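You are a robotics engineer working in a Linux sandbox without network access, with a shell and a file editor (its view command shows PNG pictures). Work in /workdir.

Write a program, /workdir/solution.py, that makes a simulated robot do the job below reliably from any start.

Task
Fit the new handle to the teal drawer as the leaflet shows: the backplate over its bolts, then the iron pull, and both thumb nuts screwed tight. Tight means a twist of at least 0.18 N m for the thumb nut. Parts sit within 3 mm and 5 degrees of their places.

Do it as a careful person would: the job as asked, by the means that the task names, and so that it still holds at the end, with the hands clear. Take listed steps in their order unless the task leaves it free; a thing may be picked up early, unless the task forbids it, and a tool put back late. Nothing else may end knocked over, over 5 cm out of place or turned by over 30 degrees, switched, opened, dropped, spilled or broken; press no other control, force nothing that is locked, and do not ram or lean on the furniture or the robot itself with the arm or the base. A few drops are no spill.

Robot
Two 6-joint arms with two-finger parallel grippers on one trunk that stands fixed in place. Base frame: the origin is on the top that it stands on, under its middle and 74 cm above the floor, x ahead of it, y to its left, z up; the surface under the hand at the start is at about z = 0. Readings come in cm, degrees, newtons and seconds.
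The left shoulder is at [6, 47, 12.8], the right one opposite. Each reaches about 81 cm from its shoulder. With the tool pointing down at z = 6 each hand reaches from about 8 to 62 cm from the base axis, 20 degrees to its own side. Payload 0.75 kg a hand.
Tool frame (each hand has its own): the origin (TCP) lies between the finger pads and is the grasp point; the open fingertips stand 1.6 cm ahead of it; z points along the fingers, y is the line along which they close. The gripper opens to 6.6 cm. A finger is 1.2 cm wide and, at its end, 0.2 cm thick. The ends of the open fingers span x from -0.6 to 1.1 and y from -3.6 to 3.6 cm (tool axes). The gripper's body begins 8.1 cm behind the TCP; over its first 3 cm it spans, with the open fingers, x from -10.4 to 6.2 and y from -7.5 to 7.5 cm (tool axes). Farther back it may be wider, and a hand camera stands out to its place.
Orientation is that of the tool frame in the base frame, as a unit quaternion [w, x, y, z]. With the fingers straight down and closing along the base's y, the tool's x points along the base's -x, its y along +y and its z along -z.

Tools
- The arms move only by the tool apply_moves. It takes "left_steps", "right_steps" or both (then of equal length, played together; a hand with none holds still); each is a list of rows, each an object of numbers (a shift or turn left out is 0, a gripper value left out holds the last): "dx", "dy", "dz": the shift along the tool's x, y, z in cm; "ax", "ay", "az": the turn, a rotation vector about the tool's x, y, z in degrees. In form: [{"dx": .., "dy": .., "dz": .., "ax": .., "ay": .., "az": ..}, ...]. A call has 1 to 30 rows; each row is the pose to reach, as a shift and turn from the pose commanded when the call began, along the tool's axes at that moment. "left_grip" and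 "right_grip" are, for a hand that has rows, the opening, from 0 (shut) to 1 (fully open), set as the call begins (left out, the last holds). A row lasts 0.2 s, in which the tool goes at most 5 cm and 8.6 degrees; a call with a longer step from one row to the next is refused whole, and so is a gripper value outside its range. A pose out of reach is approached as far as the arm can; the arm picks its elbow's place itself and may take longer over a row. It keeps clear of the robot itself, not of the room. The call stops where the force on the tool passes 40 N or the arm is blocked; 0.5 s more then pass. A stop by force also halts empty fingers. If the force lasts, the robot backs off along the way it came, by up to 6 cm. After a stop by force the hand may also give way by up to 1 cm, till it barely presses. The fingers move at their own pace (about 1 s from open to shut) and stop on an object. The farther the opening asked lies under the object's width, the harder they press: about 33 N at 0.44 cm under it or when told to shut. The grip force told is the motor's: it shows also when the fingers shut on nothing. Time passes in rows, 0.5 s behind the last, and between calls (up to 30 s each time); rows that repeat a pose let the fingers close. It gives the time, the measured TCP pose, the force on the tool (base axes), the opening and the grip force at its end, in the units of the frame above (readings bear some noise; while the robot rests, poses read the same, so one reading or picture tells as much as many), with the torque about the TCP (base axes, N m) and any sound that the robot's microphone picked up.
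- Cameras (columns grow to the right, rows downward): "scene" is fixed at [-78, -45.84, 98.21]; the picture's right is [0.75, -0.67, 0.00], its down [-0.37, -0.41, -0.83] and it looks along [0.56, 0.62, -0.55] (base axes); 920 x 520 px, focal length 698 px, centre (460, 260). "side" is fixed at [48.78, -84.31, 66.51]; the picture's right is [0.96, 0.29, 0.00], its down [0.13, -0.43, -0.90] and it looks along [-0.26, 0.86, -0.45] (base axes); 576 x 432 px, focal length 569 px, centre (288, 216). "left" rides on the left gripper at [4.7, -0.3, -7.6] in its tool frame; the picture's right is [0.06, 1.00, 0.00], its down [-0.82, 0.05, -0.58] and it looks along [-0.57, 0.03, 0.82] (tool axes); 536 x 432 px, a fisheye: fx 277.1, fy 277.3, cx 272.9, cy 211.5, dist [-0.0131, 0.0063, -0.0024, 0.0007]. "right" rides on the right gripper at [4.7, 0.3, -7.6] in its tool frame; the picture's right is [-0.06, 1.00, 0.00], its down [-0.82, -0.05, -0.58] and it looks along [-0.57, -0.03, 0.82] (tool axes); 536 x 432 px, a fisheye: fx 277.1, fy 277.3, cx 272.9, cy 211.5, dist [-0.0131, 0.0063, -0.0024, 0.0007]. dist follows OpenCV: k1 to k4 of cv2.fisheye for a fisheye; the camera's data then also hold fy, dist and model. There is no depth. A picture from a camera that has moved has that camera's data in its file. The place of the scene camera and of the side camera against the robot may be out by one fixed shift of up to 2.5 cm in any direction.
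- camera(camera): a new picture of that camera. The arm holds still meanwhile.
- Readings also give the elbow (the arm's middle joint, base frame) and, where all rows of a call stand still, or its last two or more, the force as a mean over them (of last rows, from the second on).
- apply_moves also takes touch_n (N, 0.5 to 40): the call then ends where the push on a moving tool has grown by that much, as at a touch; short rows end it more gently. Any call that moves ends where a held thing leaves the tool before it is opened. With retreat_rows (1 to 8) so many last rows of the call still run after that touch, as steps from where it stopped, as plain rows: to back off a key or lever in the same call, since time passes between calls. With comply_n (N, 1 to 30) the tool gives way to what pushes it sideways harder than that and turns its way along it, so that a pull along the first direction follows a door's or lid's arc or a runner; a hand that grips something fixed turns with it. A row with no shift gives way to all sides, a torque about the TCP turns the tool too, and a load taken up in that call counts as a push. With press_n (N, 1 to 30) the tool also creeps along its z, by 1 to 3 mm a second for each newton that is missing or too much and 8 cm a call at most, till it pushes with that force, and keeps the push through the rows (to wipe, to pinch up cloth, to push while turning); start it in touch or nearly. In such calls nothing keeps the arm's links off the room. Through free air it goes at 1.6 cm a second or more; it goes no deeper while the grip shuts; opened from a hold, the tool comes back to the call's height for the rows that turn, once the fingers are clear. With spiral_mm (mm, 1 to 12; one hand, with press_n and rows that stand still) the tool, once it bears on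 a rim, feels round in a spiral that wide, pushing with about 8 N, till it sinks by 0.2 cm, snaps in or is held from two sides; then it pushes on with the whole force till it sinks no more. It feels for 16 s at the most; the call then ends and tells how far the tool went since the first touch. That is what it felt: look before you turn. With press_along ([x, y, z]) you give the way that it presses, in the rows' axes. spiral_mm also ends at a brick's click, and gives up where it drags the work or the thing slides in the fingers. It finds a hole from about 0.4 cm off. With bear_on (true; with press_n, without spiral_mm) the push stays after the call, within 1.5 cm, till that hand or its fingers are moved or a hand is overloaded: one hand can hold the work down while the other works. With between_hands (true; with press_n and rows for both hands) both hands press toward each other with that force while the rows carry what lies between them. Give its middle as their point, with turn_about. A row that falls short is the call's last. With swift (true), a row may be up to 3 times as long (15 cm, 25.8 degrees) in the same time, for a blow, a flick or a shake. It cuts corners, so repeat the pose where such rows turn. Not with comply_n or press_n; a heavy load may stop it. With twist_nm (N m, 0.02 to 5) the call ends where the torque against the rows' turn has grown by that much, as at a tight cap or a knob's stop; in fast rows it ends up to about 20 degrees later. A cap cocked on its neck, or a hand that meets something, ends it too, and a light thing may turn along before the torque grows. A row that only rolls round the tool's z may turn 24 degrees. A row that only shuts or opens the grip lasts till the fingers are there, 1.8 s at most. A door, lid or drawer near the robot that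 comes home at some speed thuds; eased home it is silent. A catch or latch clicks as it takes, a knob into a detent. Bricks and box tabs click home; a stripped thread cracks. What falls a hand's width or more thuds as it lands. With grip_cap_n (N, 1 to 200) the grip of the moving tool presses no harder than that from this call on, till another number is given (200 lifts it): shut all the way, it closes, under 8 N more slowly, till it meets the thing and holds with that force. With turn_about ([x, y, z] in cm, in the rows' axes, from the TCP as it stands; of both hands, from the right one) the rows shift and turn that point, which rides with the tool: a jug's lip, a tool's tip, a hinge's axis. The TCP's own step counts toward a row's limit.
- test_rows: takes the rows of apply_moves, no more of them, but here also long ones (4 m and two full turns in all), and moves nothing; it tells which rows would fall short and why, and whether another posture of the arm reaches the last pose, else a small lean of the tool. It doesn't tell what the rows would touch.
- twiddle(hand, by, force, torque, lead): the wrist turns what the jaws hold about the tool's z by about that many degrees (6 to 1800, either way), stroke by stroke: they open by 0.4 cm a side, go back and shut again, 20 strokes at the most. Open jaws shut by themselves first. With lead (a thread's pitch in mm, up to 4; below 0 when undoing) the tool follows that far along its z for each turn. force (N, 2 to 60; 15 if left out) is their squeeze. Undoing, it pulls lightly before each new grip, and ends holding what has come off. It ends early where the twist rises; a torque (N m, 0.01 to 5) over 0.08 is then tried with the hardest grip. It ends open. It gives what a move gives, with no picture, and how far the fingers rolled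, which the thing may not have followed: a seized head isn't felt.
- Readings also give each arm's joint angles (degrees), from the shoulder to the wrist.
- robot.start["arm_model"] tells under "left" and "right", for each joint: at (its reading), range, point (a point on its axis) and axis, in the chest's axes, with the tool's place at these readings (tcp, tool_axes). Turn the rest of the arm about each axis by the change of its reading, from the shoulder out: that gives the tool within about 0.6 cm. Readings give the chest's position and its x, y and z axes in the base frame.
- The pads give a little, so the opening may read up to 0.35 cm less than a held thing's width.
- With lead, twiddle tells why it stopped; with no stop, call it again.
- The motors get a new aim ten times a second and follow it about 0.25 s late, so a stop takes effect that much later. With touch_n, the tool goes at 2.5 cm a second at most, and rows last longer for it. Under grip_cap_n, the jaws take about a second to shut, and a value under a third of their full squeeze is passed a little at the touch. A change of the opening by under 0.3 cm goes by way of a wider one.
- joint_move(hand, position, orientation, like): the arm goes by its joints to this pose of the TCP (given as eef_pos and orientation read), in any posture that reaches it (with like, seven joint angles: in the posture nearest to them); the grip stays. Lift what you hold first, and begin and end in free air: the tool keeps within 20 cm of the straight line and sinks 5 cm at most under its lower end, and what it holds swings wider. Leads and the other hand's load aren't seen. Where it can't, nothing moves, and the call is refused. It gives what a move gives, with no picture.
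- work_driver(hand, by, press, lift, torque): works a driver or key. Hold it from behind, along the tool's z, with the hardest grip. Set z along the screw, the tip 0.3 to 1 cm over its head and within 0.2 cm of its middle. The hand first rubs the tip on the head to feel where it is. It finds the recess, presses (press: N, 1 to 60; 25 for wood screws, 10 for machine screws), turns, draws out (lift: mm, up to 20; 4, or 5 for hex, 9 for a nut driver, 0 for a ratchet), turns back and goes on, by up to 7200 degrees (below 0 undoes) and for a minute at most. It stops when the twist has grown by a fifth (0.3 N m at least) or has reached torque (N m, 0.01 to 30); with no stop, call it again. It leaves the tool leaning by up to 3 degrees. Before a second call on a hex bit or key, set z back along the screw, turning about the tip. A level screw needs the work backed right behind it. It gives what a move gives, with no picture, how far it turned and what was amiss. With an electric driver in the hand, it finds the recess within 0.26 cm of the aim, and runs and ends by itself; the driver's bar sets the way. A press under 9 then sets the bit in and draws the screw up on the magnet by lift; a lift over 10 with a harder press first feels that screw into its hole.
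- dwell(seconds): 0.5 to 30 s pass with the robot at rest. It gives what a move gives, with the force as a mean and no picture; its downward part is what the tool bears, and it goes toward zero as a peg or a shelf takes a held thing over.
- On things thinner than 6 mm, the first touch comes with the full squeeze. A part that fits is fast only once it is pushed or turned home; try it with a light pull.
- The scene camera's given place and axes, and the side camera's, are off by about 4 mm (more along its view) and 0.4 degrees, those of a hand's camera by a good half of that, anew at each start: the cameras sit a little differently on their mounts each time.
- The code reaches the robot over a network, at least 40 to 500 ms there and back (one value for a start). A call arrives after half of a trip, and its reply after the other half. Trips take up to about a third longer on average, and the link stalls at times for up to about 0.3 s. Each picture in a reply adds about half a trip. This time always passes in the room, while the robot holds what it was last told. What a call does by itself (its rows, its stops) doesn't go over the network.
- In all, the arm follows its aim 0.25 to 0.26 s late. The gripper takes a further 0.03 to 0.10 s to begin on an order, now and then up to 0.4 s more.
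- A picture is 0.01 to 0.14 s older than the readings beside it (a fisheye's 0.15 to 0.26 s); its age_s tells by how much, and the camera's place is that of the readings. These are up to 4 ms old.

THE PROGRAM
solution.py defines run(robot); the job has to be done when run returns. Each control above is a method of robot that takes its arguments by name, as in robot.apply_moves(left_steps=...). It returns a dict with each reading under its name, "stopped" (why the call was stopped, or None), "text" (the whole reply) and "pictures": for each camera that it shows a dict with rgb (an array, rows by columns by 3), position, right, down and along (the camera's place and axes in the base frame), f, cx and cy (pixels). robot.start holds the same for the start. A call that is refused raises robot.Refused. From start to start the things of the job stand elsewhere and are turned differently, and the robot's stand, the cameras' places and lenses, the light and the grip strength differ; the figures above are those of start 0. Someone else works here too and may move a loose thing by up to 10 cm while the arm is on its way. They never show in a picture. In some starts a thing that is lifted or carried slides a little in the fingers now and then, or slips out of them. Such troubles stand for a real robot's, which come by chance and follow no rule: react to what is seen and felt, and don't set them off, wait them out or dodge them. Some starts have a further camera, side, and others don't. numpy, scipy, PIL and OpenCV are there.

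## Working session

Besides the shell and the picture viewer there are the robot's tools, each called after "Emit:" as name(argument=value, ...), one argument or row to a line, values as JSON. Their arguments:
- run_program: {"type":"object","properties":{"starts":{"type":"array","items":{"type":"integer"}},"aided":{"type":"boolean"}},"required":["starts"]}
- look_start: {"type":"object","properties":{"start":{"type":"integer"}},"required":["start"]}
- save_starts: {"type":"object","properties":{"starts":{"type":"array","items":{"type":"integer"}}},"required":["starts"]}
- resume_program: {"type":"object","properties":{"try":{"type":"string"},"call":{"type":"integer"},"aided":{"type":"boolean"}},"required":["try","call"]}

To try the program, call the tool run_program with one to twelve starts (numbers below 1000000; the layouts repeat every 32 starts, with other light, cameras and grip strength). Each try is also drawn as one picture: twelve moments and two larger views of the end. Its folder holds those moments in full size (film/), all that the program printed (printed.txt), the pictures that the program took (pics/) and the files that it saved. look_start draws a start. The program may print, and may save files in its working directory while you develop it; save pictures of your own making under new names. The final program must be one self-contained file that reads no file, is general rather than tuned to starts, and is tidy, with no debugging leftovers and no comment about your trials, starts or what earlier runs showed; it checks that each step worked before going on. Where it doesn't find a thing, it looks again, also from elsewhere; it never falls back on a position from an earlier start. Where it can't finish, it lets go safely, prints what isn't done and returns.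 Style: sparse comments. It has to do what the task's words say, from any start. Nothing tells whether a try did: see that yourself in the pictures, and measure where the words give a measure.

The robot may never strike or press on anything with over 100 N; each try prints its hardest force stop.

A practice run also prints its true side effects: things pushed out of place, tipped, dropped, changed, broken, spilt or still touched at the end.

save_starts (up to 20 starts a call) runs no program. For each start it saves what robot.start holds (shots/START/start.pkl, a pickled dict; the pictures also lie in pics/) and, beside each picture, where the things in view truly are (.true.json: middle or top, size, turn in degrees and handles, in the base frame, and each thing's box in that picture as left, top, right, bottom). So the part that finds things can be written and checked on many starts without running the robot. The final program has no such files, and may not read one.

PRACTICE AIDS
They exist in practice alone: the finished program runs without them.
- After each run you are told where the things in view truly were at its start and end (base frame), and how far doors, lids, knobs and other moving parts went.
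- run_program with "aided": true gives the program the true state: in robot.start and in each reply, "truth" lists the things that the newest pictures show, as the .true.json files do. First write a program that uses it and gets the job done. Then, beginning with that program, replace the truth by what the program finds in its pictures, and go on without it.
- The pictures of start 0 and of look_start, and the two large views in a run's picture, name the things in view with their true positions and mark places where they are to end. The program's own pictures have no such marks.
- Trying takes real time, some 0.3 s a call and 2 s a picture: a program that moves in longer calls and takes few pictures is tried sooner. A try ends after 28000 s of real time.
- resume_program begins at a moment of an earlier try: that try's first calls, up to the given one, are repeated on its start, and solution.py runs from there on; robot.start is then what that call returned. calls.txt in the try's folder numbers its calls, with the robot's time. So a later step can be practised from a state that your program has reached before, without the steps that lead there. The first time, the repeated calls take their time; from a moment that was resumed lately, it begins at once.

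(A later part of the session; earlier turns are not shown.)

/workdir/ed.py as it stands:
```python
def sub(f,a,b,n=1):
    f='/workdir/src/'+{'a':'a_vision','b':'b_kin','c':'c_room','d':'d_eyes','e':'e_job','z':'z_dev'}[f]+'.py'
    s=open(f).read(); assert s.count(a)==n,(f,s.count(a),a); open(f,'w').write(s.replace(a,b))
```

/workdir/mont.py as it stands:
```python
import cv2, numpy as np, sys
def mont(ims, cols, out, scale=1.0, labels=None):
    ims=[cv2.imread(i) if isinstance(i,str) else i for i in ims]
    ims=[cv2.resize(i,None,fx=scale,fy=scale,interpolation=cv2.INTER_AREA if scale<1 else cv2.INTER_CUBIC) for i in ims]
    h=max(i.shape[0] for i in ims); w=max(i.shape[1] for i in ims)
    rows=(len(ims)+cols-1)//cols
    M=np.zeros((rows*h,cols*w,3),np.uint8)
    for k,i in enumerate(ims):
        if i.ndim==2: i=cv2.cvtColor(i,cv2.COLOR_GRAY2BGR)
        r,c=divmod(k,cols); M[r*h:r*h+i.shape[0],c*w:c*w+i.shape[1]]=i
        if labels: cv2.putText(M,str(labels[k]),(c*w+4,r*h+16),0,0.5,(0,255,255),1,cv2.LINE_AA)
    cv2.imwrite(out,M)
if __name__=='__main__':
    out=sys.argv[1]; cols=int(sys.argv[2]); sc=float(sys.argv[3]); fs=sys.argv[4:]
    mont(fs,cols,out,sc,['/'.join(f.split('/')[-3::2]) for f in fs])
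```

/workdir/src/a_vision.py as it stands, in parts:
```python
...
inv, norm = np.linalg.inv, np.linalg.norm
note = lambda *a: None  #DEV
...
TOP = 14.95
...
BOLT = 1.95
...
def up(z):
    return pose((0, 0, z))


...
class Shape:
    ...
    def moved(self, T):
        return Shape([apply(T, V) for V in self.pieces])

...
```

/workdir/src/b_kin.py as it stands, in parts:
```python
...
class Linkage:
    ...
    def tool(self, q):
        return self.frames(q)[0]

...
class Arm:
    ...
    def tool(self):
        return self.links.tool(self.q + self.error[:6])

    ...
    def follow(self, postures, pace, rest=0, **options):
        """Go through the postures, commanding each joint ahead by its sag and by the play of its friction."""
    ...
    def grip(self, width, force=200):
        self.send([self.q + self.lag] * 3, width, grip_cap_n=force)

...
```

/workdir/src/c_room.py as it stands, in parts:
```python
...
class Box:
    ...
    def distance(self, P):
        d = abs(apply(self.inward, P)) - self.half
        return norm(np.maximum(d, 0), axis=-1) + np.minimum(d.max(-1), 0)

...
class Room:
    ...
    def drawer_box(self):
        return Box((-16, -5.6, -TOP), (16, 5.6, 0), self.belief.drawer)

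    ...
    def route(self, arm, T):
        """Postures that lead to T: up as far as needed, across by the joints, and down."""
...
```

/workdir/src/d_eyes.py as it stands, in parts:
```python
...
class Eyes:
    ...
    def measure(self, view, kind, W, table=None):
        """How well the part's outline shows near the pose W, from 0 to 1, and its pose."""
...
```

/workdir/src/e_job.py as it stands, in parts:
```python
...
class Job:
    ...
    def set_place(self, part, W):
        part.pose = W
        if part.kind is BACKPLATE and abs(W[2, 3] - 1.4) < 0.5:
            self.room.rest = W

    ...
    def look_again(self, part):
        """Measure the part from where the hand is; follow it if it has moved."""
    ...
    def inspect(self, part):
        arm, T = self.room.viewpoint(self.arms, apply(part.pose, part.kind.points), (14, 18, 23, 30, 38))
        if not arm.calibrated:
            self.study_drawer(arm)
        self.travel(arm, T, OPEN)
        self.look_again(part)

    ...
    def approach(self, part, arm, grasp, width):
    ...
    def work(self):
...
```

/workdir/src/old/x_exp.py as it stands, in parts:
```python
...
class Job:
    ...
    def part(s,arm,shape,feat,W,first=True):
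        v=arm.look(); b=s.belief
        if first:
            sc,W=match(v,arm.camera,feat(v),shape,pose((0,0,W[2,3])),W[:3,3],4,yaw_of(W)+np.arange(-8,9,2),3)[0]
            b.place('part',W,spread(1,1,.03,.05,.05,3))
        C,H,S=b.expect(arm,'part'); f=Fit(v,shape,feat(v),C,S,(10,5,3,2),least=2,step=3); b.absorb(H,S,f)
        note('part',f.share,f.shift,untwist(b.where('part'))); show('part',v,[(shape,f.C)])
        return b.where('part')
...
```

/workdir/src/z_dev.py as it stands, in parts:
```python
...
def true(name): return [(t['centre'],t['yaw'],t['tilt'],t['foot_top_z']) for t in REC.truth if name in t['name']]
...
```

```bash
cd /workdir && cat src/a_vision.py
```

```text
import itertools
from dataclasses import dataclass
from typing import Callable

import cv2
import numpy as np
from scipy import ndimage as ndi
from scipy.spatial.transform import Rotation

inv, norm = np.linalg.inv, np.linalg.norm
note = lambda *a: None  #DEV

# Lengths are in cm and angles in degrees. Poses are 4 x 4 matrices.
TOP = 14.95
SPAN = 8.0
BOLT = 1.95
TIP = 1.56
OPEN = 6.6


# ---------------------------------------------------------------- geometry

def pose(p=(0, 0, 0), r=(0, 0, 0)):
    T = np.eye(4)
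    T[:3, :3] = cv2.Rodrigues(np.radians(np.asarray(r, float)))[0]
    T[:3, 3] = p
    return T


def turn(x=0.0, y=0.0, z=0.0):
    return pose(r=(x, y, z))


def twist(v):
    return pose(v[:3], v[3:6])


def untwist(T):
    return np.r_[T[:3, 3], Rotation.from_matrix(T[:3, :3]).as_rotvec(degrees=True)]


def apply(T, P):
    return np.asarray(P, float) @ T[:3, :3].T + T[:3, 3]


def apply_each(T, P):
    return P @ np.swapaxes(T[..., :3, :3], -1, -2) + T[..., None, :3, 3]


def up(z):
    return pose((0, 0, z))


def adjoint(T):
    A = np.zeros((6, 6))
    A[:3, :3] = A[3:, 3:] = T[:3, :3]
    A[:3, 3:] = np.radians(np.cross(T[:3, 3], T[:3, :3].T).T)
    return A


def unit(v):
    return v / (norm(v, axis=-1, keepdims=True) + 1e-12)


def yaw_of(T):
    return np.degrees(np.arctan2(T[1, 0], T[0, 0]))


def tilt_of(T):
    return np.degrees(np.arccos(np.clip(T[2, 2], -1, 1)))


def wrap(a):
    return (a + 180) % 360 - 180


def spread(*sigma):
    return np.diag(np.square(np.repeat(np.asarray(sigma, float), 6 // len(sigma))))


# ------------------------------------------------------------------ shapes

def prism(corners, low, high):
    return np.array([(x, y, z) for x, y in corners for z in (low, high)], float)


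def lathe(profile, T=np.eye(4), n=24):
    a = np.linspace(0, 2 * np.pi, n, endpoint=False)
    return apply(T, np.vstack([np.c_[r * np.cos(a), r * np.sin(a), 0 * a + z] for r, z in profile]))


def mirrored(corners):
    return [(x, s * y) for x, y in corners for s in (1, -1)]


class Shape:
    """A union of convex pieces, with round through holes (x, radius, low, high)."""

    def __init__(self, pieces, holes=(), sharp_above=-99):
        self.pieces, self.holes, self.sharp_above = pieces, holes, sharp_above

    def moved(self, T):
        return Shape([apply(T, V) for V in self.pieces])

    def hulls(self, eye):
        for V in self.pieces:
            D = unit(V - eye)
            w = unit(unit(D.max(0) + D.min(0)) + unit(np.clip(eye, V.min(0), V.max(0)) - eye))
            u = unit(np.cross(w, np.eye(3)[np.argmin(abs(w))]))
            flat = np.c_[D @ u, D @ np.cross(w, u)] / np.maximum(D @ w, 0.02)[:, None]
            yield V[cv2.convexHull(flat.astype(np.float32), returnPoints=False)[:, 0]]

    @staticmethod
    def walk(hull, eye, step):
        ahead = np.roll(hull, -1, 0)
        length = norm(unit(ahead - eye) - unit(hull - eye), axis=1)
        ends = np.cumsum(length)
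        n = max(12, int(ends[-1] / step))
        at = (np.arange(n) + 0.5) * ends[-1] / n
        k = np.searchsorted(ends, at)
        t = 1 - (ends[k] - at) / length[k]
        a, b = (1 - t) / norm(hull[k] - eye, axis=1), t / norm(ahead[k] - eye, axis=1)
        return hull[k] + (b / (a + b))[:, None] * (ahead - hull)[k], unit(ahead - hull)[k]

    def outline(self, eye, step):
        """Points of the silhouette seen from eye, and their outward directions."""
        hulls = list(self.hulls(eye))
        walls = [unit(np.cross(H - eye, np.roll(H, -1, 0) - eye)) for H in hulls]
        points, outward = [], []

        def covers(P, slack):
            return np.array([(unit(P - eye) @ W.T).min(1) > slack for W in walls])

        for i, H in enumerate(hulls):
            P, along = self.walk(H, eye, step)
            free = ~np.delete(covers(P, -0.004), i, 0).any(0) & (P[:, 2] > self.sharp_above)
            points.append(P[free])
            outward.append(unit(np.cross(along, P - eye))[free])
        for x, r, low, high in self.holes:
            rim = lathe([(1, 0)], n=20)
            near, far = (high, low) if eye[2] > low else (low, high)
            for z, other in ((near, far), (far, near)):
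                P = rim * r + [x, 0, z]
                Q = P + (P - eye) * (other - z) / (z - eye[2])
                free = (np.hypot(Q[:, 0] - x, Q[:, 1]) < r) & (covers(P, 0).sum(0) < 2)
                points.append(P[free])
                outward.append(-rim[free])
        return np.vstack(points), np.vstack(outward)


class Domed(Shape):
    """A shiny round part: the edge of its dome shows well, but a wall seen at a glancing angle does not."""

    def outline(self, eye, step):
        def facing(P):
            return (unit(eye - P) * unit(P * [1, 1, 0])).sum(1)

        P, outward = super().outline(eye, step)
        if eye[2] < 2:
            return P, outward
        edge = lathe([(1.24, 1.39)], n=int(7.8 / norm(eye) / step) + 1)
        edge, plain = edge[facing(edge) > 0.04], (facing(P) < 0.04) | (facing(P) > 0.28) | (unit(eye)[2] < 0.7)
        return np.vstack([P[plain], edge]), np.vstack([outward[plain], unit(edge * [1, 1, 0])])


def both_ends(pieces):
    return [V * [s, 1, 1] for V in pieces for s in (1, -1)]


BAR = 3.2
FRONT = Shape([np.vstack([prism(mirrored([(16 - i, 5.6 - i), (i - 16, 5.6 - i)]), -1.6, z)
                          for i, z in ((0, -0.17), (0.05, -0.05), (0.17, 0))])], sharp_above=-0.5)
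CHIPS = np.array([(-2.41, -3.07, 0), (-0.64, 3.07, 0), (15.16, -0.58, 0), (-13.88, 0.73, 0), (6.2, 1.19, 0),
                  (11.28, -4.28, 0), (1.04, -5.11, 0), (-9.76, -0.7, 0), (-11.38, 4.71, 0), (-15.29, -3.3, 0),
                  (1.29, 2.81, 0), (-15.11, 1.03, 0), (3.98, 0.83, 0), (13.86, 2.25, 0), (0.84, -2.15, 0),
                  (-5.62, 2.9, 0), (-8.41, 3.16, 0), (-10.49, 2.06, 0)])
BOLTS = Shape(both_ends([lathe([(0.3, 0), (0.3, BOLT - 0.08), (0.22, BOLT)], pose((SPAN, 0, 0)), 12)]))
PLATE = Shape([prism(mirrored([(10.8, 0.7), (9.4, 2), (-9.4, 2), (-10.8, 0.7)]), 0, 0.4)],
              [(s * SPAN, 0.35, 0, 0.4) for s in (1, -1)])
PULL = Shape([lathe([(0.42, -3.5), (0.71, -2.8), (0.71, 2.8), (0.42, 3.5)], pose((0, 0, BAR), (0, 90, 0)))]
             + both_ends([prism(mirrored([(9.2, 0.54), (8, 1.24), (4.1, 0.8), (3.83, 0.58)]), 0, 0.4),
                          np.vstack([lathe([(0.42, 0)], pose(p), 12) for p in ((4.5, 0, 0.4), (4.1, 0, 2.5))]),
                          np.vstack([lathe([(0.42, 0)], pose(p, (0, a, 0)), 12) for p, a in
                                     (((4.1, 0, 2.5), 0), ((3.85, 0, 2.83), -45), ((3.4, 0, BAR), -90))])]),
             [(s * SPAN, 0.35, 0, 0.4) for s in (1, -1)])
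NUT = Domed([lathe([(0.75, 0.42), (1.28, 0.57), (1.28, 1.38), (0.8, 1.53), (0.2, 1.6)], n=36),
             lathe([(0.77, 0), (0.77, 0.45)])])


def fingers(width):
    blade = [(0.84, 0.02, TIP), (-0.155, 0.02, TIP), (0.84, 0.2, TIP), (2.0, 2.0, -3.6), (-2.13, 0.52, -4.6)]
    root = prism([(2.8, 1.2), (2.8, 6), (-2.4, 0.6), (-2.4, 6)], -7, -4.2)
    pieces = [(np.array(V) + [0, width / 2, 0]) * [1, s, 1] for V in (blade, root) for s in (1, -1)]
    return Shape(pieces, sharp_above=-1.8)


# ---------------------------------------------------------------- pictures

def sample(image, uv):
    if not len(uv):
        return np.zeros(uv.shape[:-1])
    flat = np.asarray(uv, np.float32).reshape(len(uv), -1, 2)
    return cv2.remap(image, flat[..., 0], flat[..., 1], cv2.INTER_LINEAR).reshape(uv.shape[:-1] + image.shape[2:])


class View:
    def __init__(self, picture):
        self.rgb = np.asarray(picture["rgb"], np.float32)
        self.r, self.g, self.b = cv2.split(self.rgb)
        self.f = np.array([picture["f"], picture.get("fy", picture["f"])])
        self.c = np.array([picture["cx"], picture["cy"]])
        self.k = picture["dist"] if picture.get("model") == "fisheye" else None
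        u, _, vt = np.linalg.svd(np.c_[picture["right"], picture["down"], picture["along"]])
        self.T = pose(picture["position"])
        self.T[:3, :3] = u @ vt
        self.clear = np.zeros(self.r.shape, np.float32)
        self.clear[1:-1, 1:-1] = 1
        if self.k is not None:
            y, x = np.indices(self.r.shape)
            self.clear *= np.hypot(x - self.c[0], y - self.c[1]) < 1.04 * self.f[0]

    def bend(self, t):
        return t * (1 + sum(k * t ** (2 * i + 2) for i, k in enumerate(self.k)))

    def pixels(self, P):
        if self.k is None:
            return P[..., :2] / np.maximum(P[..., 2:], 1e-3) * self.f + self.c
        r = np.hypot(P[..., 0], P[..., 1]) + 1e-9
        return P[..., :2] * (self.bend(np.minimum(np.arctan2(r, P[..., 2]), 1.7)) / r)[..., None] * self.f + self.c

    def rays(self, uv):
        m = (np.asarray(uv, float) - self.c) / self.f
        r = norm(m, axis=-1, keepdims=True) + 1e-9
        t = np.arctan(r) if self.k is None else r
        for _ in range(0 if self.k is None else 4):
            t = t - self.bend(t) + r
        return np.concatenate([m * np.sin(t) / r, np.cos(t)], -1)

    def cover(self, shape, C, margin=0):
        """Mask of the pixels that a shape at pose C in the camera's frame takes up."""
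        mask = np.zeros(self.r.shape, np.uint8)
        eye = inv(C)[:3, 3]
        for H in shape.hulls(eye):
            uv = self.pixels(apply(C, shape.walk(H, eye, 2 / self.f[0])[0]))
            cv2.fillPoly(mask, [np.round(uv * 8).astype(np.int32)], 1, shift=3)
        if margin:
            mask = cv2.dilate(mask, cv2.getStructuringElement(cv2.MORPH_ELLIPSE, (2 * margin + 1,) * 2))
        return mask.astype(np.float32)


class Fit:
    """Pose C of a shape in the camera's frame, from the edges where a channel of `image` falls off outward.

    The prior and the resulting covariance are over a twist in the shape's own frame. `riders` are further
    (shape, image, clear) that move with it; `swell` is how many pixels its outline shows inside the true one.
    """

    def __init__(self, view, shape, image, C, prior, reaches, clear=None, marks=None, least=3.0, step=4.0,
                 begin=None, riders=()):
        self.view = view
        layers = [(shape, image, view.clear if clear is None else clear), *riders]
        size = 6 + len(layers)
        weight, x = np.eye(size) / 0.5 ** 2, np.zeros(size)
        weight[:6, :6] = inv(prior)
        if begin is not None:
            x[:6] = untwist(inv(C) @ begin)
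        for reach in reaches:
            self.C = C @ twist(x)
            edges = [self.edges(*layer, reach, least, step) for layer in layers]
            P, normal, found, strong = map(np.concatenate, zip(*edges))
            owner = np.repeat(np.eye(len(layers)), [len(e[0]) for e in edges], 0)
            seen = owner.sum(0)
            P, normal, found, owner = P[strong], normal[strong], found[strong], owner[strong]
            if marks and reach <= 6:
                M, uv = marks(self.C)
                P, found = np.vstack([P, M, M]), np.vstack([found, uv, uv])
                normal = np.vstack([normal, np.repeat(np.eye(2), len(M), 0)])
                owner = np.vstack([owner, np.zeros((2 * len(M), len(layers)))])
            edge = owner.any(1)
            noise = np.where(edge, max(1.2, reach / 2) * (2 - owner[:, 0]), 0.4)

            def misfit(x):
                return ((view.pixels(apply(C @ twist(x), P)) - found) * normal).sum(1) + owner @ x[6:]

            for width in (1, 0.6, 0.4, 0.3, 0.25):
                r = misfit(x)
                J = np.array([(misfit(x + d) - r) / 1e-3 for d in np.eye(size) * 1e-3]).T
                w = 1 / (1 + (r / max(0.8, width * reach)) ** 2) ** 2 / noise ** 2
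                info = J.T @ (w[:, None] * J) + weight
                x = x - np.linalg.solve(info, J.T @ (w * r) + weight @ x)
        r = misfit(x)
        self.C, self.shift, self.swell, self.cov = C @ twist(x), x[:6], x[6], inv(info)[:6, :6]
        good = owner[abs(r) < 1.2].sum(0)
        self.good, self.seen, self.share = int(good.sum()), int(seen.sum()), good[0] / max(seen[0], 1)
        self.layers = (good, seen, x[6:])  #LOG
        self.marks = int((abs(r[~edge]) < 1.0).sum()) // 2

    def edges(self, shape, image, clear, reach, least, step):
        view = self.view
        P, out = shape.outline(inv(self.C)[:3, 3], step / view.f[0])
        uv = view.pixels(apply(self.C, P))
        along = np.cross(out, unit(P - inv(self.C)[:3, 3]))
        on_rim = (out[:, 2] == 0)[:, None]
        along = np.where(on_rim, np.cross(out, [0, 0, 1]), along)
        normal = unit(view.pixels(apply(self.C, P + 0.01 * along)) - uv)[:, ::-1] * [1, -1]
        normal *= np.sign(((view.pixels(apply(self.C, P + 0.01 * out)) - uv) * normal).sum(1))[:, None]
        s = np.arange(-reach - 3, reach + 3.1, 0.5)
        line = uv[:, None] + s[None, :, None] * normal[:, None]
        slope = -2 * ndi.gaussian_filter1d(sample(image, line), 1.6, axis=1, order=1, mode="nearest")
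        slope = np.atleast_3d(slope).max(2)
        usable = ndi.minimum_filter1d(sample(clear, line), 7, axis=1) > 0.99
        peak = slope >= ndi.maximum_filter1d(slope, 3, axis=1)
        score = slope * usable * peak * (abs(s) <= reach) * (1 - 0.4 * (s / reach) ** 2)
        k = np.clip(score.argmax(1), 1, len(s) - 2)
        a, b, c = (slope[np.arange(len(k)), k + d] for d in (-1, 0, 1))
        at = s[k] + 0.25 * (a - c) / np.minimum(a - 2 * b + c, -1e-6)
        strong = score.max(1) > least
        keep = usable[:, len(s) // 2]
        return P[keep], normal[keep], (uv + at[:, None] * normal)[keep], strong[keep]


def likeliest(view, shape, image, C, prior, clear, depth):
    """Of poses drawn from the prior, the one with the highest values just inside its outline and the lowest outside."""
    P, out = Shape(shape.pieces).outline(inv(C)[:3, 3], 7 / view.f[0])
    out = unit(out * [1, 1, 0])
    draws = np.random.default_rng(0).standard_normal((1200, 6)) @ np.linalg.cholesky(prior).T
    best = np.zeros((1, 6))
    for scale in (1.4, 0.6, 0.3, 0.15):
        x = best[np.arange(len(draws)) % len(best)] + scale * draws
        T = C @ np.array([twist(v) for v in x])
        inner, outer = (view.pixels(apply_each(T, P + s * depth * max(scale, 0.3) * out)) for s in (-1, 1))
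        score = ((sample(image, inner) - sample(image, outer)) * sample(clear, inner) * sample(clear, outer)).sum(1)
        best = x[np.argsort(-score)[:10]]
    return C @ twist(best[0])


def shows_hole(view, C):
    """Whether a dark hole in an even face lies on top of the nut whose outline is at C, so that it is upside down."""
    light, rim = np.log(view.r + view.g + 40), lathe([(1, 0)], n=16)
    middles = np.array([(x, y, 1.8) for x, y in itertools.product(np.linspace(-0.5, 0.5, 21), repeat=2)])
    rings = [view.pixels(apply(C, middles[:, None] + r * rim)) for r in (0.12, 0.2, 0.28, 0.35, 0.5, 0.62)]
    *inside, near, far = (sample(light, uv) for uv in rings)
    depth = np.percentile(near - np.min(inside, 0), 40, axis=1) * sample(view.clear, rings[4]).min(1)
    note(' hole', (depth / (np.hstack([near, far]).std(1) + 0.05)).max())  #LOG
    return (depth > 1.8 * (np.hstack([near, far]).std(1) + 0.05)).any()


def chips(view, C, clear):
    """Middles of the paint chips on the drawer's front, in its frame."""
    cell = 0.05
    x, y = np.meshgrid(np.arange(-16, 16, cell), np.arange(-5.6, 5.6, cell))
    grid = np.stack([x, y, 0 * x], -1)
    uv = view.pixels(apply(C, grid))
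    teal = cv2.GaussianBlur(sample((view.g + view.b) / 2 - 0.7 * view.r, uv), (0, 0), 1.2)
    paint = cv2.blur(cv2.morphologyEx(teal, cv2.MORPH_CLOSE, np.ones((25, 25))), (9, 9))
    bare = 1 - teal / np.maximum(paint, 10)
    hidden = ndi.maximum_filter(sample(clear, uv) < 0.99, 5, mode="constant", cval=1)
    labels, _ = ndi.label(bare > 0.22)
    found = []
    for i, box in enumerate(ndi.find_objects(labels)):
        blob = labels[box] == i + 1
        peak = bare[box][blob].max()
        if peak > 0.36 and blob.sum() < 600 and not hidden[box][blob].any():
            w = np.clip(bare[box] - 0.2, 0, None) * blob
            found.append(np.tensordot(w, grid[box], 2) / w.sum())
    return np.array(found).reshape(-1, 3)


def match(view, image, shape, rest, middle, radius, yaws, floor, cell=0.25, ring=0.8, count=1, clear=None):
    """Likeliest places of a shape that rests on a level, as (score, pose)."""
    clear = view.clear if clear is None else clear
    pieces = [apply(rest, V) for V in shape.pieces]
    half = int((max(norm(V[:, :2], axis=1).max() for V in pieces) + ring) / cell) + 1
    n = int(radius / cell)
    x, y = np.meshgrid(*[m + np.arange(-n - half, n + half + 1) * cell for m in middle[:2]])
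    heights = np.array([V[:, 2].max() - 0.4 for V in pieces])
    upper = heights > heights.min() + 1.5
    layers = []
    for chosen in (upper, ~upper):
        if chosen.any():
            uv = view.pixels(apply(inv(view.T), np.stack([x, y, 0 * x + heights[chosen].mean() + 0.2], -1)))
            seen, value = sample(clear, uv), sample(image, uv)
            layers.append(([V for V, c in zip(pieces, chosen) if c], seen, seen * value, seen * value ** 2))
    disc = cv2.getStructuringElement(cv2.MORPH_ELLIPSE, (2 * int(ring / cell) + 1,) * 2)
    best, best_yaw = np.full((2 * n + 1,) * 2, -1.0), np.zeros((2 * n + 1,) * 2)
    for yaw in yaws:
        sums, area = 0, 0
        for group, seen, value, square in layers:
            inside = np.zeros((2 * half + 1,) * 2, np.uint8)
            for V in group:
                corners = np.round((apply(turn(z=yaw), V)[:, :2] / cell + half) * 8).astype(np.int32)
                cv2.fillConvexPoly(inside, cv2.convexHull(corners), 1, shift=3)
            whole, inside = cv2.dilate(inside, disc).astype(np.float32), inside.astype(np.float32)
            area += inside.sum()
            sums = sums + np.array([cv2.matchTemplate(a, b, cv2.TM_CCORR) for a, b in (
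                (seen, inside), (seen, whole), (value, inside), (value, whole), (square, whole))], float)
        n_in, n_all, s_in, s_all, s_sq = sums
        n_all = np.maximum(n_all, 1)
        part, mean = np.clip(n_in / n_all, 0.02, 0.98), s_all / n_all
        variance = np.maximum(s_sq / n_all - mean ** 2, 0) + floor ** 2
        score = (s_in - n_in * mean) / n_all / np.sqrt(part * (1 - part) * variance)
        score *= np.clip(n_in / area / 0.6, 0, 1) ** 0.5
        best_yaw[score > best] = yaw
        best = np.maximum(best, score)
    found = []
    for _ in range(count):
        i, j = np.unravel_index(best.argmax(), best.shape)
        place = (x[i + half, j + half], y[i + half, j + half], 0)
        found.append((best[i, j], pose(place, (0, 0, best_yaw[i, j])) @ rest))
        cv2.circle(best, (int(j), int(i)), int(2.4 / cell), -1, -1)
    return found
```

```bash
cd /workdir && ls runs | tail -12; grep -n "has moved" -B7 runs/031_start59/notes.txt | grep -v " drawer \| hole" | cut -c1-190 | head -90
```

```text
030_start19
030_start20
030_start21
030_start23
030_start25
030_start4
031_start32
031_start35
031_start38
031_start42
031_start54
031_start59
161-197 calibrated right [-2.23 -0.24  0.2   3.57  3.71 -1.42  0.09 -0.09 -0.04 -0.08  0.01  0.03] [26.47 11.5  14.95 -0.    0.01  3.66]
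162-201  part thumb nut 0.91 [ 0.3  -0.54  0.05  0.04  0.   -0.  ]
163-204  part thumb nut 0.84 [-0.15  0.04  0.    0.02 -0.06  0.  ]
164-207  part thumb nut 0.58 [-0.22  0.13  0.09  0.04 -0.04 -0.  ]
165-207   cand thumb nut 0.67 0.24 [43.26 -6.24  0.02 -0.03  0.01  0.  ]
166-207  on bolt 0.0 0.0 [0.  0.  1.2 0.  0.  0. ]
167:Trying again: the thumb nut has moved
168:207 ^^^ the thumb nut has moved [([18.7, 11.1, 17.3], 32.0, 0), ([44.0, -5.2, 0.8], -79.0, 180)]
170-212  part thumb nut 1.0 [  0.31   0.49   1.6    0.   179.99   0.04]
171-212 plan thumb nut right [ 43.57  -5.76   1.62   0.   180.     0.  ] [  0.15  -0.88  -0.16  90.02 107.28 -38.21] 4.4
173-215  part thumb nut 0.4 [-0.42  1.14 -0.02  0.11  0.03 -0.  ]
174-215   cand thumb nut 0.6 0.71 [43.66 -6.35 -0.02  0.06 -0.04 -0.  ]
175-215  on bolt 0.0 0.0 [0.  0.  1.2 0.  0.  0. ]
176:Trying again: the thumb nut has moved
177:215 ^^^ the thumb nut has moved [([18.7, 11.1, 17.3], 32.0, 0), ([44.0, -5.2, 0.8], -79.0, 180)]
179-219  part thumb nut 1.0 [  -0.09    0.6     1.61    0.   -179.96    0.1 ]
180-219 plan thumb nut right [  43.58   -5.75    1.59    0.   -180.     -0.  ] [  0.16  -0.91  -0.19  90.02 107.28 -38.21] 4.4
182-222  lie 0.23 [0.44 0.74]
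183-222  part thumb nut 0.74 [ -0.3    0.36   0.32  78.48 -62.82  78.5 ]
184:Trying again: the thumb nut has moved
185:222 ^^^ the thumb nut has moved [([18.7, 11.1, 17.3], 32.0, 0), ([44.0, -5.2, 0.8], -79.0, 180)]
186-222 plan thumb nut right [ 43.87  -5.4    1.27  78.5   62.84 -78.48] [ -0.68   0.     1.36 -70.33   0.   165.69] 4.4
187-225  part thumb nut 0.66 [-0.01 -0.07  0.12 -0.05 -0.04 -0.  ]
188-228  part thumb nut 0.65 [ 0.12  0.06 -0.1   1.26  0.12 -0.  ]
190-231  part thumb nut 0.81 [ -0.36   0.03   0.27 -79.28  62.01 -79.37]
191:Trying again: the thumb nut has moved
192:231 ^^^ the thumb nut has moved [([18.7, 11.1, 17.3], 32.0, 0), ([44.0, -5.2, 0.8], -79.0, 180)]
193-231 plan thumb nut right [ 43.82  -5.69   1.52   0.   179.93  -0.08] [  0.17  -0.99  -0.27  90.02 107.28 -38.21] 4.4
195-234  part thumb nut 0.43 [-0.17  1.36 -0.03  0.03  0.11 -0.  ]
196-234   cand thumb nut 0.59 0.73 [43.67 -6.31 -0.01  0.03 -0.05 -0.  ]
197-234   cand thumb nut 0.48 0.44 [43.83 -5.62 -0.03 -0.07  0.01  0.  ]
198-234  on bolt 0.0 0.0 [0.  0.  1.2 0.  0.  0. ]
199:Trying again: the thumb nut has moved
200:234 ^^^ the thumb nut has moved [([18.7, 11.1, 17.3], 32.0, 0), ([44.0, -5.2, 0.8], -79.0, 180)]
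202-238  part thumb nut 1.0 [  -0.11    0.54    1.6    -0.   -179.95    0.04]
203-238 plan thumb nut right [  43.56   -5.77    1.59   -0.   -180.     -0.  ] [  0.16  -0.91  -0.19  90.02 107.28 -38.21] 4.4
205-241  lie 0.28 [0.44 0.71]
206-241  part thumb nut 0.71 [ -0.33   0.39   0.33  78.7  -62.63  78.75]
207:Trying again: the thumb nut has moved
208:241 ^^^ the thumb nut has moved [([18.7, 11.1, 17.3], 32.0, 0), ([44.0, -5.2, 0.8], -79.0, 180)]
209-241 plan thumb nut right [ 43.89  -5.38   1.26  78.76  62.67 -78.71] [ -0.68   0.     1.36 -70.33   0.   165.69] 4.4
210-244  part thumb nut 0.65 [-0.02 -0.05  0.07  0.32 -0.04 -0.  ]
211-247  part thumb nut 0.55 [0.13 0.   0.09 1.51 0.1  0.  ]
212-247   cand thumb nut 0.59 0.67 [43.6  -6.39 -0.08  0.04 -0.09  0.  ]
213-247   cand thumb nut 0.54 0.25 [43.89 -5.02 -0.    0.02  0.02  0.  ]
214-247  on bolt 0.0 0.0 [0.  0.  1.2 0.  0.  0. ]
215:Trying again: the thumb nut has moved
216:247 ^^^ the thumb nut has moved [([18.7, 11.1, 17.3], 32.0, 0), ([44.0, -5.2, 0.8], -79.0, 180)]
--
218-251  part thumb nut 1.0 [  -0.03    0.63    1.64   -0.   -179.91    0.06]
219-251 plan thumb nut right [  43.57   -5.76    1.57   -0.   -180.     -0.  ] [  0.17  -0.94  -0.22  90.02 107.28 -38.21] 4.4
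221-254  part thumb nut 0.42 [-0.44  1.31 -0.04  0.08  0.02 -0.  ]
222-254   cand thumb nut 0.6 0.71 [43.65 -6.35 -0.02  0.04 -0.06 -0.  ]
223-254   cand thumb nut 0.49 0.46 [43.82 -5.67 -0.03 -0.06  0.02  0.  ]
224-254  on bolt 0.0 0.0 [0.  0.  1.2 0.  0.  0. ]
225:Trying again: the thumb nut has moved
226:254 ^^^ the thumb nut has moved [([18.7, 11.1, 17.3], 32.0, 0), ([44.0, -5.2, 0.8], -79.0, 180)]
--
228-258  part thumb nut 1.0 [  -0.09    0.59    1.61   -0.   -179.93    0.06]
229-258 plan thumb nut right [  43.56   -5.76    1.59   -0.   -179.99   -0.  ] [  0.16  -0.91  -0.19  90.02 107.28 -38.21] 4.4
231-261  part thumb nut 0.45 [-0.43  1.38 -0.03  0.09  0.04 -0.  ]
232-261   cand thumb nut 0.6 0.66 [43.68 -6.34 -0.01  0.01 -0.07 -0.  ]
233-261   cand thumb nut 0.52 0.67 [43.69 -6.27 -0.05  0.03 -0.08 -0.  ]
234-261  on bolt 0.0 0.0 [0.  0.  1.2 0.  0.  0. ]
235:Trying again: the thumb nut has moved
236:261 ^^^ the thumb nut has moved [([18.7, 11.1, 17.3], 32.0, 0), ([44.0, -5.2, 0.8], -79.0, 180)]
--
238-265  part thumb nut 1.0 [  -0.1     0.57    1.61    0.   -179.93    0.02]
239-265 plan thumb nut right [  43.57   -5.77    1.6     0.   -180.     -0.  ] [  0.16  -0.9   -0.18  90.02 107.28 -38.21] 4.4
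241-268  part thumb nut 0.44 [-0.36  1.3  -0.02  0.08  0.04 -0.  ]
242-268   cand thumb nut 0.59 0.66 [43.66 -6.36 -0.01  0.03 -0.07 -0.  ]
243-268   cand thumb nut 0.52 0.44 [43.83 -5.66 -0.03 -0.08  0.02  0.  ]
244-268  on bolt 0.0 0.0 [0.  0.  1.2 0.  0.  0. ]
245:Trying again: the thumb nut has moved
246:268 ^^^ the thumb nut has moved [([18.7, 11.1, 17.3], 32.0, 0), ([44.0, -5.2, 0.8], -79.0, 180)]
--
260-300  part thumb nut 0.8 [ 0.04  0.43  0.22  1.92 -0.01 -0.  ]
261-303  part thumb nut 0.84 [ 0.08  0.01 -0.23  2.37 -0.06 -0.01]
263-306  lie 0.29 [0.3  0.44]
264-306  part thumb nut 0.44 [ 0.03 -0.09 -0.16 -5.62  0.07  0.02]
265-306   cand thumb nut 0.68 0.21 [20.57 -9.87  0.05  0.    0.02  0.  ]
266-306  on bolt 0.0 0.0 [0.  0.  1.2 0.  0.  0. ]
267:Trying again: the thumb nut has moved
268:306 ^^^ the thumb nut has moved [([18.7, 11.1, 17.3], 32.0, 0), ([19.2, -10.0, 1.3], -68.0, 90)]
--
279-316  part thumb nut 0.88 [ 0.06  0.4   0.15  1.12 -0.01  0.  ]
280-319  part thumb nut 0.86 [ 0.04  0.02 -0.19  0.61 -0.11  0.  ]
282-322  lie 0.4 [0.47 0.55]
283-322  part thumb nut 0.55 [ 0.14  0.22 -0.28 12.32  0.13 -0.  ]
284-322   cand thumb nut 0.61 0.13 [20.13 -9.94  0.01  0.   -0.   -0.  ]
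```

```bash
cd /workdir && ls runs/031_start59/d20[1-9]* runs/031_start59/d21* runs/031_start59/d30[0-6]*; cat cm.py; python3 cm.py 3 0 0 804 648 0.6 runs/031_start59/d201*part* runs/031_start59/d207*part* runs/031_start59/d212*part* runs/031_start59/d215*part* runs/031_start59/d303*part* runs/031_start59/d306*part*
```

```text
runs/031_start59/d201_064_part.jpg
runs/031_start59/d204_065_part.jpg
runs/031_start59/d207_066_part.jpg
runs/031_start59/d207_067_nut.jpg
runs/031_start59/d207_068_search.jpg
runs/031_start59/d212_069_part.jpg
runs/031_start59/d215_070_part.jpg
runs/031_start59/d215_071_nut.jpg
runs/031_start59/d215_072_search.jpg
runs/031_start59/d219_073_part.jpg
runs/031_start59/d300_104_part.jpg
runs/031_start59/d303_105_part.jpg
runs/031_start59/d306_106_part.jpg
runs/031_start59/d306_107_nut.jpg
runs/031_start59/d306_108_search.jpg
import sys,cv2,glob
from mont import mont
# cm.py cols x0 y0 x1 y1 scale files
cols=int(sys.argv[1]); x0,y0,x1,y1=map(int,sys.argv[2:6]); sc=float(sys.argv[6]); fs=sys.argv[7:]
mont([cv2.imread(f)[y0:y1,x0:x1] for f in fs],cols,'v/a.png',sc,[f.split('/')[1][:3]+' '+f.split('/')[-1] for f in fs])
```

View /workdir/v/a.png

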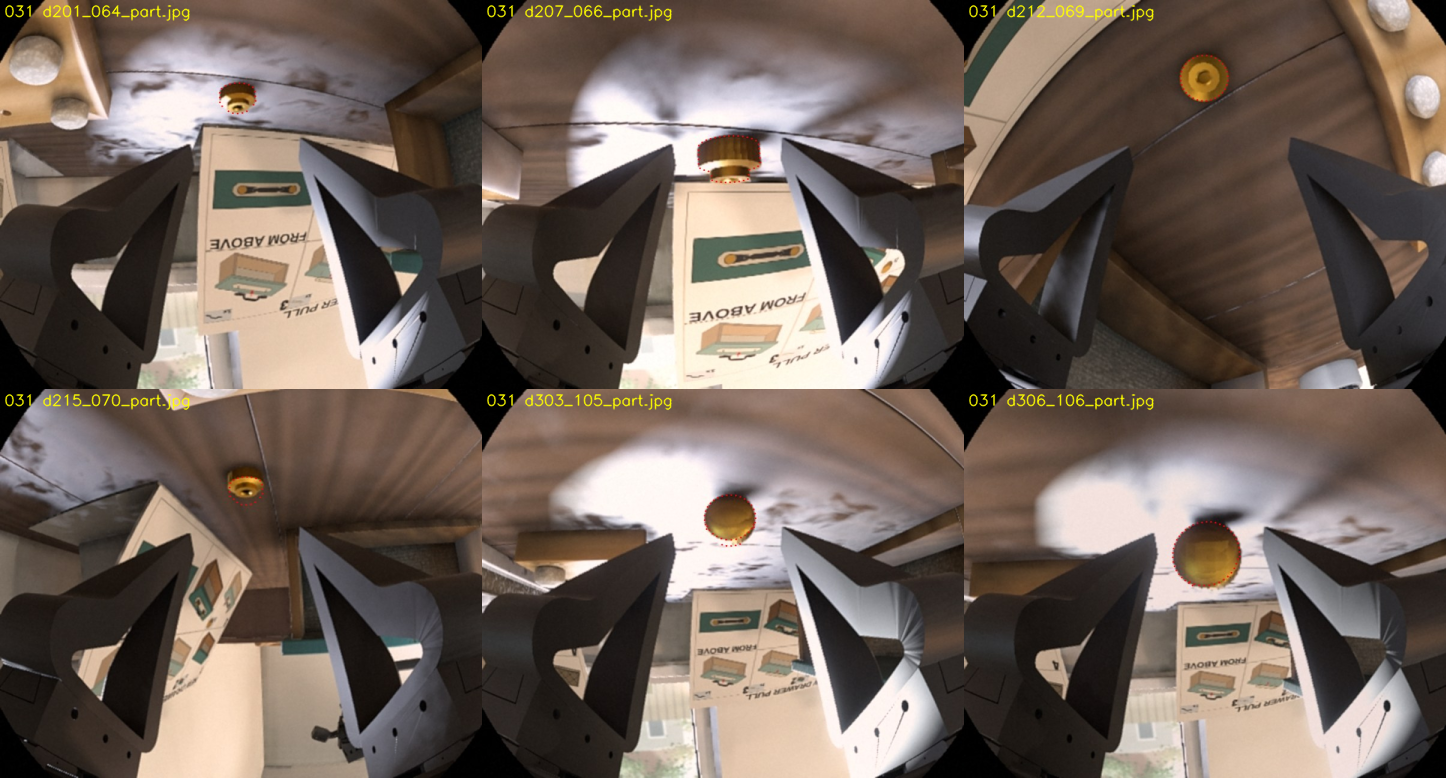

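```bash
cd /workdir && cat > /tmp/e.py <<'EOF'
from ed import sub
sub('e','''    def look_again(self, part):
        """Measure the part from where the hand is; follow it if it has moved."""
''','''    def look_again(self, part, allowance=0):
        """Measure the part from where the hand is, with an allowance for a poor view; follow it if it has moved."""
''')
sub('e','''        quality, W = self.eyes.measure(view, part.kind, before)
        if part.kind''','''        quality, W = self.eyes.measure(view, part.kind, before)
        quality += allowance
        if part.kind''')
sub('e','''        if part.pose is before or (part.pose is None and quality > 0.55):
            self.set_place(part, W)
''','''        if part.pose is before or (part.pose is None and quality > 0.55):
            self.set_place(part, W)
            self.false_leads = [(kind, p) for kind, p in self.false_leads if norm(W[:2, 3] - p) > 2]
''')
sub('e','quality - 0.2 * sum(','quality - 0.15 * sum(')
sub('e','''    def approach(self, part, arm, grasp, width):
''','''    def approach(self, part, arm, grasp, width, backs=(3.5, 0, None)):
''')
sub('e','''        for back in (3.5, 0, None):
            self.look_again(part)
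''','''        for back in backs:
            self.look_again(part, 0.22 if part.toppled or back is None else 0)
''')
sub('e','''        self.approach(part, arm, inv(part.pose) @ up(0.6) @ part.pose @ touch, 3)
''','''        self.approach(part, arm, inv(part.pose) @ up(0.6) @ part.pose @ touch, 4, (3.5,))
''')
EOF
PYTHONPATH=. python3 /tmp/e.py && grep -n "drag" runs/031_start32/notes.txt | head -3; sed -n 1,200p runs/031_start32/notes.txt | grep -v " drawer \| hole" | sed -n 22,48p | cut -c1-170; cat src/x1.py src/y_resume.py rbuild.sh
```

```text
62:63 drag -26.74 [ 3.5  -6.06  0.  ]
75:83 drag -26.88 [ 3.5  -6.06  0.  ]
12  on bolt 0.0 0.0 [0.  0.  1.2 0.  0.  0. ]
12   cand thumb nut 0.54 0.58 [ 28.21 -17.6   -0.    -0.    -0.     0.  ]
12  on bolt 0.04 0.01 [ 0.    0.01  1.13 -0.02  0.01  0.  ]
12  on bolt 0.02 -0.01 [-0.   -0.    1.27  0.   -0.01  0.  ]
12 plan backplate left [25.43 40.23  1.41  0.01  0.   16.  ] [ 0.25  0.    1.21  0.   -0.    0.  ] 6.6
15  part backplate 0.93 [ 0.36  0.02  0.01 -0.    0.16  0.25]
18  part backplate 0.97 [ 0.01  0.02  0.01  0.01 -0.   -0.03]
21  part backplate 0.98 [-0.    0.01  0.01  0.02 -0.13 -0.02]
22 grasped 3.91 [-0.33 -0.   -1.12 -0.16 -0.13  0.13]
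22 way out [3. 0. 1.]
24 site [  20.34   13.26   14.95    0.      0.   -106.31]
28  held 0.98 0.22 [-0.42  0.01 -0.99 -0.03 -0.09  0.14]
31  held 0.97 0.24 [-0.41  0.01 -1.   -0.3  -0.13  0.13]
35  held 0.98 0.13 [-0.42  0.02 -1.01 -0.5  -0.21  0.11]
40  part backplate 0.97 [ 0.01 -0.06  0.01  0.01 -0.07 -0.12]
40   seat? [-0.05  0.03  0.01 -0.05  0.05  0.04] 0.1
40   seat? [-0.05  0.03  0.01 -0.05  0.05  0.04] 0.1
The backplate is fitted.
40 plan pull left [38.37 21.43  0.02  0.03 -0.01 76.26] [ -0.25   0.     3.56   0.    -0.   180.  ] 3.6
43  part pull 0.89 [ 0.08 -0.01  0.02 -0.29 -0.01 -0.23]
46  part pull 0.77 [ 0.06  0.01  0.02 -0.13 -0.08 -0.06]
49  part pull 0.62 [-0.02 -0.01  0.01  0.3  -0.18  0.09]
50 grasped 1.22 [  -0.38   -0.01   -3.52   -0.2    -0.18 -179.88]
50 way out [-0.03 -0.01  3.  ]
51 site [20.33 13.29 15.35  0.   -0.   73.59]
Trying again: the pull is not in the fingers
55 ^^^ the pull is not in the fingers [([33.3, 19.7, 0.9], -99.0, 99)]
def run(robot):
    job,k=restore(robot,'024_start11',170); arm=job.arm; part=job.parts[2]; seat=pose((-8,0,1.55))
    def tell(tag,*a):
        job.nut_height(part,seat); note('>>',tag,*a,[t[:3] for t in true('thumb') if t[0][2]>10])
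    along=yaw_of(inv(job.screwing_pose(arm,seat,0))@job.eyes.front); along=min(wrap(along+np.array([0,180])),key=abs); note('>> along',along)
    def stroke(h,x,at,by,step,lean=(0,0),n=1):
        T=job.screwing_pose(arm,seat,h)@turn(z=at)@pose((-x,0,0))@up(.8)@turn(*lean)@up(-.8)
        arm.roll(arm.q+arm.lag,arm.angles(T)[5]); arm.settle(T,(0.08,0.08,0.1,0.8,0.8,3),up(1.2)); st=arm.q+arm.lag; arm.pinch(THUMB_NUT); w=arm.width; tw=[]
        for i in range(n):
            a0=st[5]+i*by; arm.send([np.r_[st[:5],a] for a in np.linspace(a0,a0+by,int(np.ceil(by/step))+1)[1:]]); tw.append(arm.torque)
        arm.grip(3.6); arm.roll(st,st[5]); tell((h,x,round(at),by,step,lean),w,np.array(tw))
    tell('start')
    for i in range(3): stroke(1.1,.22,-8+12*i,5,5,n=3)
    for i in range(2): stroke(1.1,.22,-8+12*i,22,22)
    for i in range(2): stroke(1.1,.22,-8+12*i,22,1)
    for i in range(2): stroke(1.6,.3,-8+12*i,8,8,n=3)
    for i in range(2): stroke(1.35,.3,-8+12*i,8,8,n=3)
    for i in range(2): stroke(1.2,.22,-8+12*i,8,8,(5,0),n=3)
    for i in range(2): stroke(1.2,.22,-8+12*i,8,8,(0,12),n=3)
    stroke(1.2,.22,along-10,8,8,n=2)
    for i in range(2): stroke(0.65,.1,along-10,8,8,n=2)
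    arm.slide(job.screwing_pose(arm,seat,1.2)@turn(z=along))
def restore(robot,run,call):
    import glob
    R=f'/workdir/runs/{run}'
    L=pickle.load(open(R+'/log.pkl','rb')); k=[k for k in pickle.load(open(R+'/views.pkl','rb')) if k['n']<=call][-1]
    now=robot.start; robot.start=L[0][2]; job=Job(robot); b=job.belief
    b.x[:]=k['x']; b.P=k['P']; b.base=k['base']; job.eyes.front=b.drawer; job.room.leaflet=k['leaflet']; job.room.rest=k['rest']
    for p,(W,f) in zip(job.parts,k['parts']): p.pose,p.fitted=W,f
    for a in job.arms:
        a.read(now); a.finger_fits=3
        if a.side==k['side']: job.arm=a; a.calibrated=True
    return job,k
#!/bin/bash
cd /workdir; ./build.sh src/a_vision.py src/b_kin.py src/c_room.py src/d_eyes.py src/e_job.py src/y_resume.py $1 src/z_dev.py
```

```bash
cd /workdir && cat > src/x3.py <<'EOF'
def run(robot):
    rng=np.random.default_rng(int(abs(robot.start['left_eef_pos'][0])*1000+abs(robot.start['right_eef_pos'][2])*7919))
    class J(Job):
        def slip_on(s,W):
            arm=s.arm; part=arm.load; k=s.parts.index(part)
            if left[k]>0:
                left[k]-=1; T=up(TOP+BOLT+2.2-W[2,3])@W@inv(arm.hold)
                way=np.array([arm.q]+s.room.route(arm,T))
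                way=np.vstack([np.linspace(a,b,int(abs(b-a).max()/1.5)+2)[1:] for a,b in zip(way,way[1:])])
                d=np.array([s.room.drawer_box().distance([*(t@arm.hold)[:2,3],7]) for t in arm.links.tool(way+arm.error[:6])])
                want=rng.uniform(-3,6); i=max(int(np.argmax(d<want)),1); note('>> drop',want,d[i])
                arm.follow(list(way[:i:4])+[way[i]],3,rest=2)
                arm.grip(part.kind.width+1.5)
            return Job.slip_on(s,W)
        def screw(s,part,seat):
            s.inspect(part); note('>> placed',true('thumb')); return 0
    left=[1,1,1,1]
    J(robot).work()
EOF
./build.sh src/a_vision.py src/b_kin.py src/c_room.py src/d_eyes.py src/e_job.py src/x3.py src/z_dev.py && echo ok; grep -h "\^\^\^.*not in the fingers" runs/02[4-9]*/notes.txt runs/030*/notes.txt | cut -c1-150
```

```text
ok
26 ^^^ the backplate is not in the fingers [([29.6, 31.2, 1.6], 6.0, 0), ([39.5, 45.7, 2.0], 175.0, 0), ([10.5, -20.2, 0.8], 169.0, 0), ([35.2, -19.3,
59 ^^^ the pull is not in the fingers [([30.9, 12.0, 15.2], -75.0, 0), ([23.6, 45.5, 5.5], -157.0, 86), ([31.6, -14.8, 0.8], -94.0, 0), ([15.5, 4.5, 0
27 ^^^ the backplate is not in the fingers [([29.6, 31.5, 1.6], 6.0, 0), ([39.5, 45.7, 2.0], 175.0, 0), ([10.5, -20.2, 0.8], 169.0, 0), ([35.2, -19.3,
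28 ^^^ the backplate is not in the fingers [([33.2, 33.7, 1.6], -1.0, 0), ([23.0, 51.8, 2.0], 171.0, 0), ([22.2, 17.3, 0.8], 88.0, 0), ([20.8, -11.2, 
27 ^^^ the backplate is not in the fingers [([32.6, 22.2, 1.0], -22.0, 4), ([41.6, 6.8, 2.0], 84.0, 0), ([26.5, -18.3, 0.8], -96.0, 0), ([35.6, -20.8,
42 ^^^ the backplate is not in the fingers [([32.4, 21.6, 1.0], -18.0, 4), ([41.6, 6.8, 2.0], 84.0, 0), ([26.5, -18.3, 0.8], -96.0, 0), ([35.6, -20.8,
26 ^^^ the backplate is not in the fingers [([31.0, 33.0, 1.6], -12.0, 0), ([23.7, 47.8, 2.0], 133.0, 0), ([33.8, -0.8, 0.8], 171.0, 0), ([15.3, 15.4,
30 ^^^ the backplate is not in the fingers [([35.3, 23.1, 1.6], 4.0, 0), ([39.7, 41.5, 2.0], 117.0, 0), ([36.5, -26.4, 0.8], 85.0, 0), ([30.5, -20.5, 
100 ^^^ the thumb nut is not in the fingers [([30.9, 11.5, 15.2], 15.0, 0), ([31.0, 11.5, 17.4], -165.0, 0), ([18.2, -20.9, 0.8], -19.0, 0), ([29.7, -
117 ^^^ the thumb nut is not in the fingers [([30.9, 11.5, 15.2], 15.0, 0), ([31.0, 11.5, 17.4], -165.0, 0), ([16.7, -15.8, 0.8], 81.0, 180), ([29.7, 
302 ^^^ the thumb nut is not in the fingers [([28.7, 7.1, 15.2], 29.0, 0), ([28.6, 7.1, 17.4], -151.0, 0), ([15.7, 0.8, 15.8], 102.0, 0), ([21.6, 3.3,
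31 ^^^ the backplate is not in the fingers [([17.0, -0.6, 0.2], -125.0, 180), ([22.4, 35.0, 2.0], -15.0, 0), ([30.0, -20.1, 0.8], -68.0, 0), ([14.1, -
210 ^^^ the pull is not in the fingers [([39.4, 41.4, 2.0], 116.0, 0)]
23 ^^^ the backplate is not in the fingers [([36.2, 28.3, 1.6], -3.0, 0)]
303 ^^^ the thumb nut is not in the fingers [([17.6, -5.5, 0.8], 114.0, 0), ([22.8, 10.2, 16.7], 78.0, 0)]
63 ^^^ the pull is not in the fingers [([37.3, 9.6, 0.9], 75.0, 99)]
28 ^^^ the backplate is not in the fingers [([19.7, 17.6, 0.3], -145.0, 179)]
47 ^^^ the backplate is not in the fingers [([17.8, 22.9, 0.2], -128.0, 180)]
27 ^^^ the backplate is not in the fingers [([32.8, 37.7, 0.2], -10.0, 0)]
46 ^^^ the backplate is not in the fingers [([37.1, 36.4, 0.5], -41.0, 2)]
271 ^^^ the thumb nut is not in the fingers [([25.0, -5.1, 15.8], 103.0, 0), ([25.1, 16.2, 16.7], -108.0, 0)]
```

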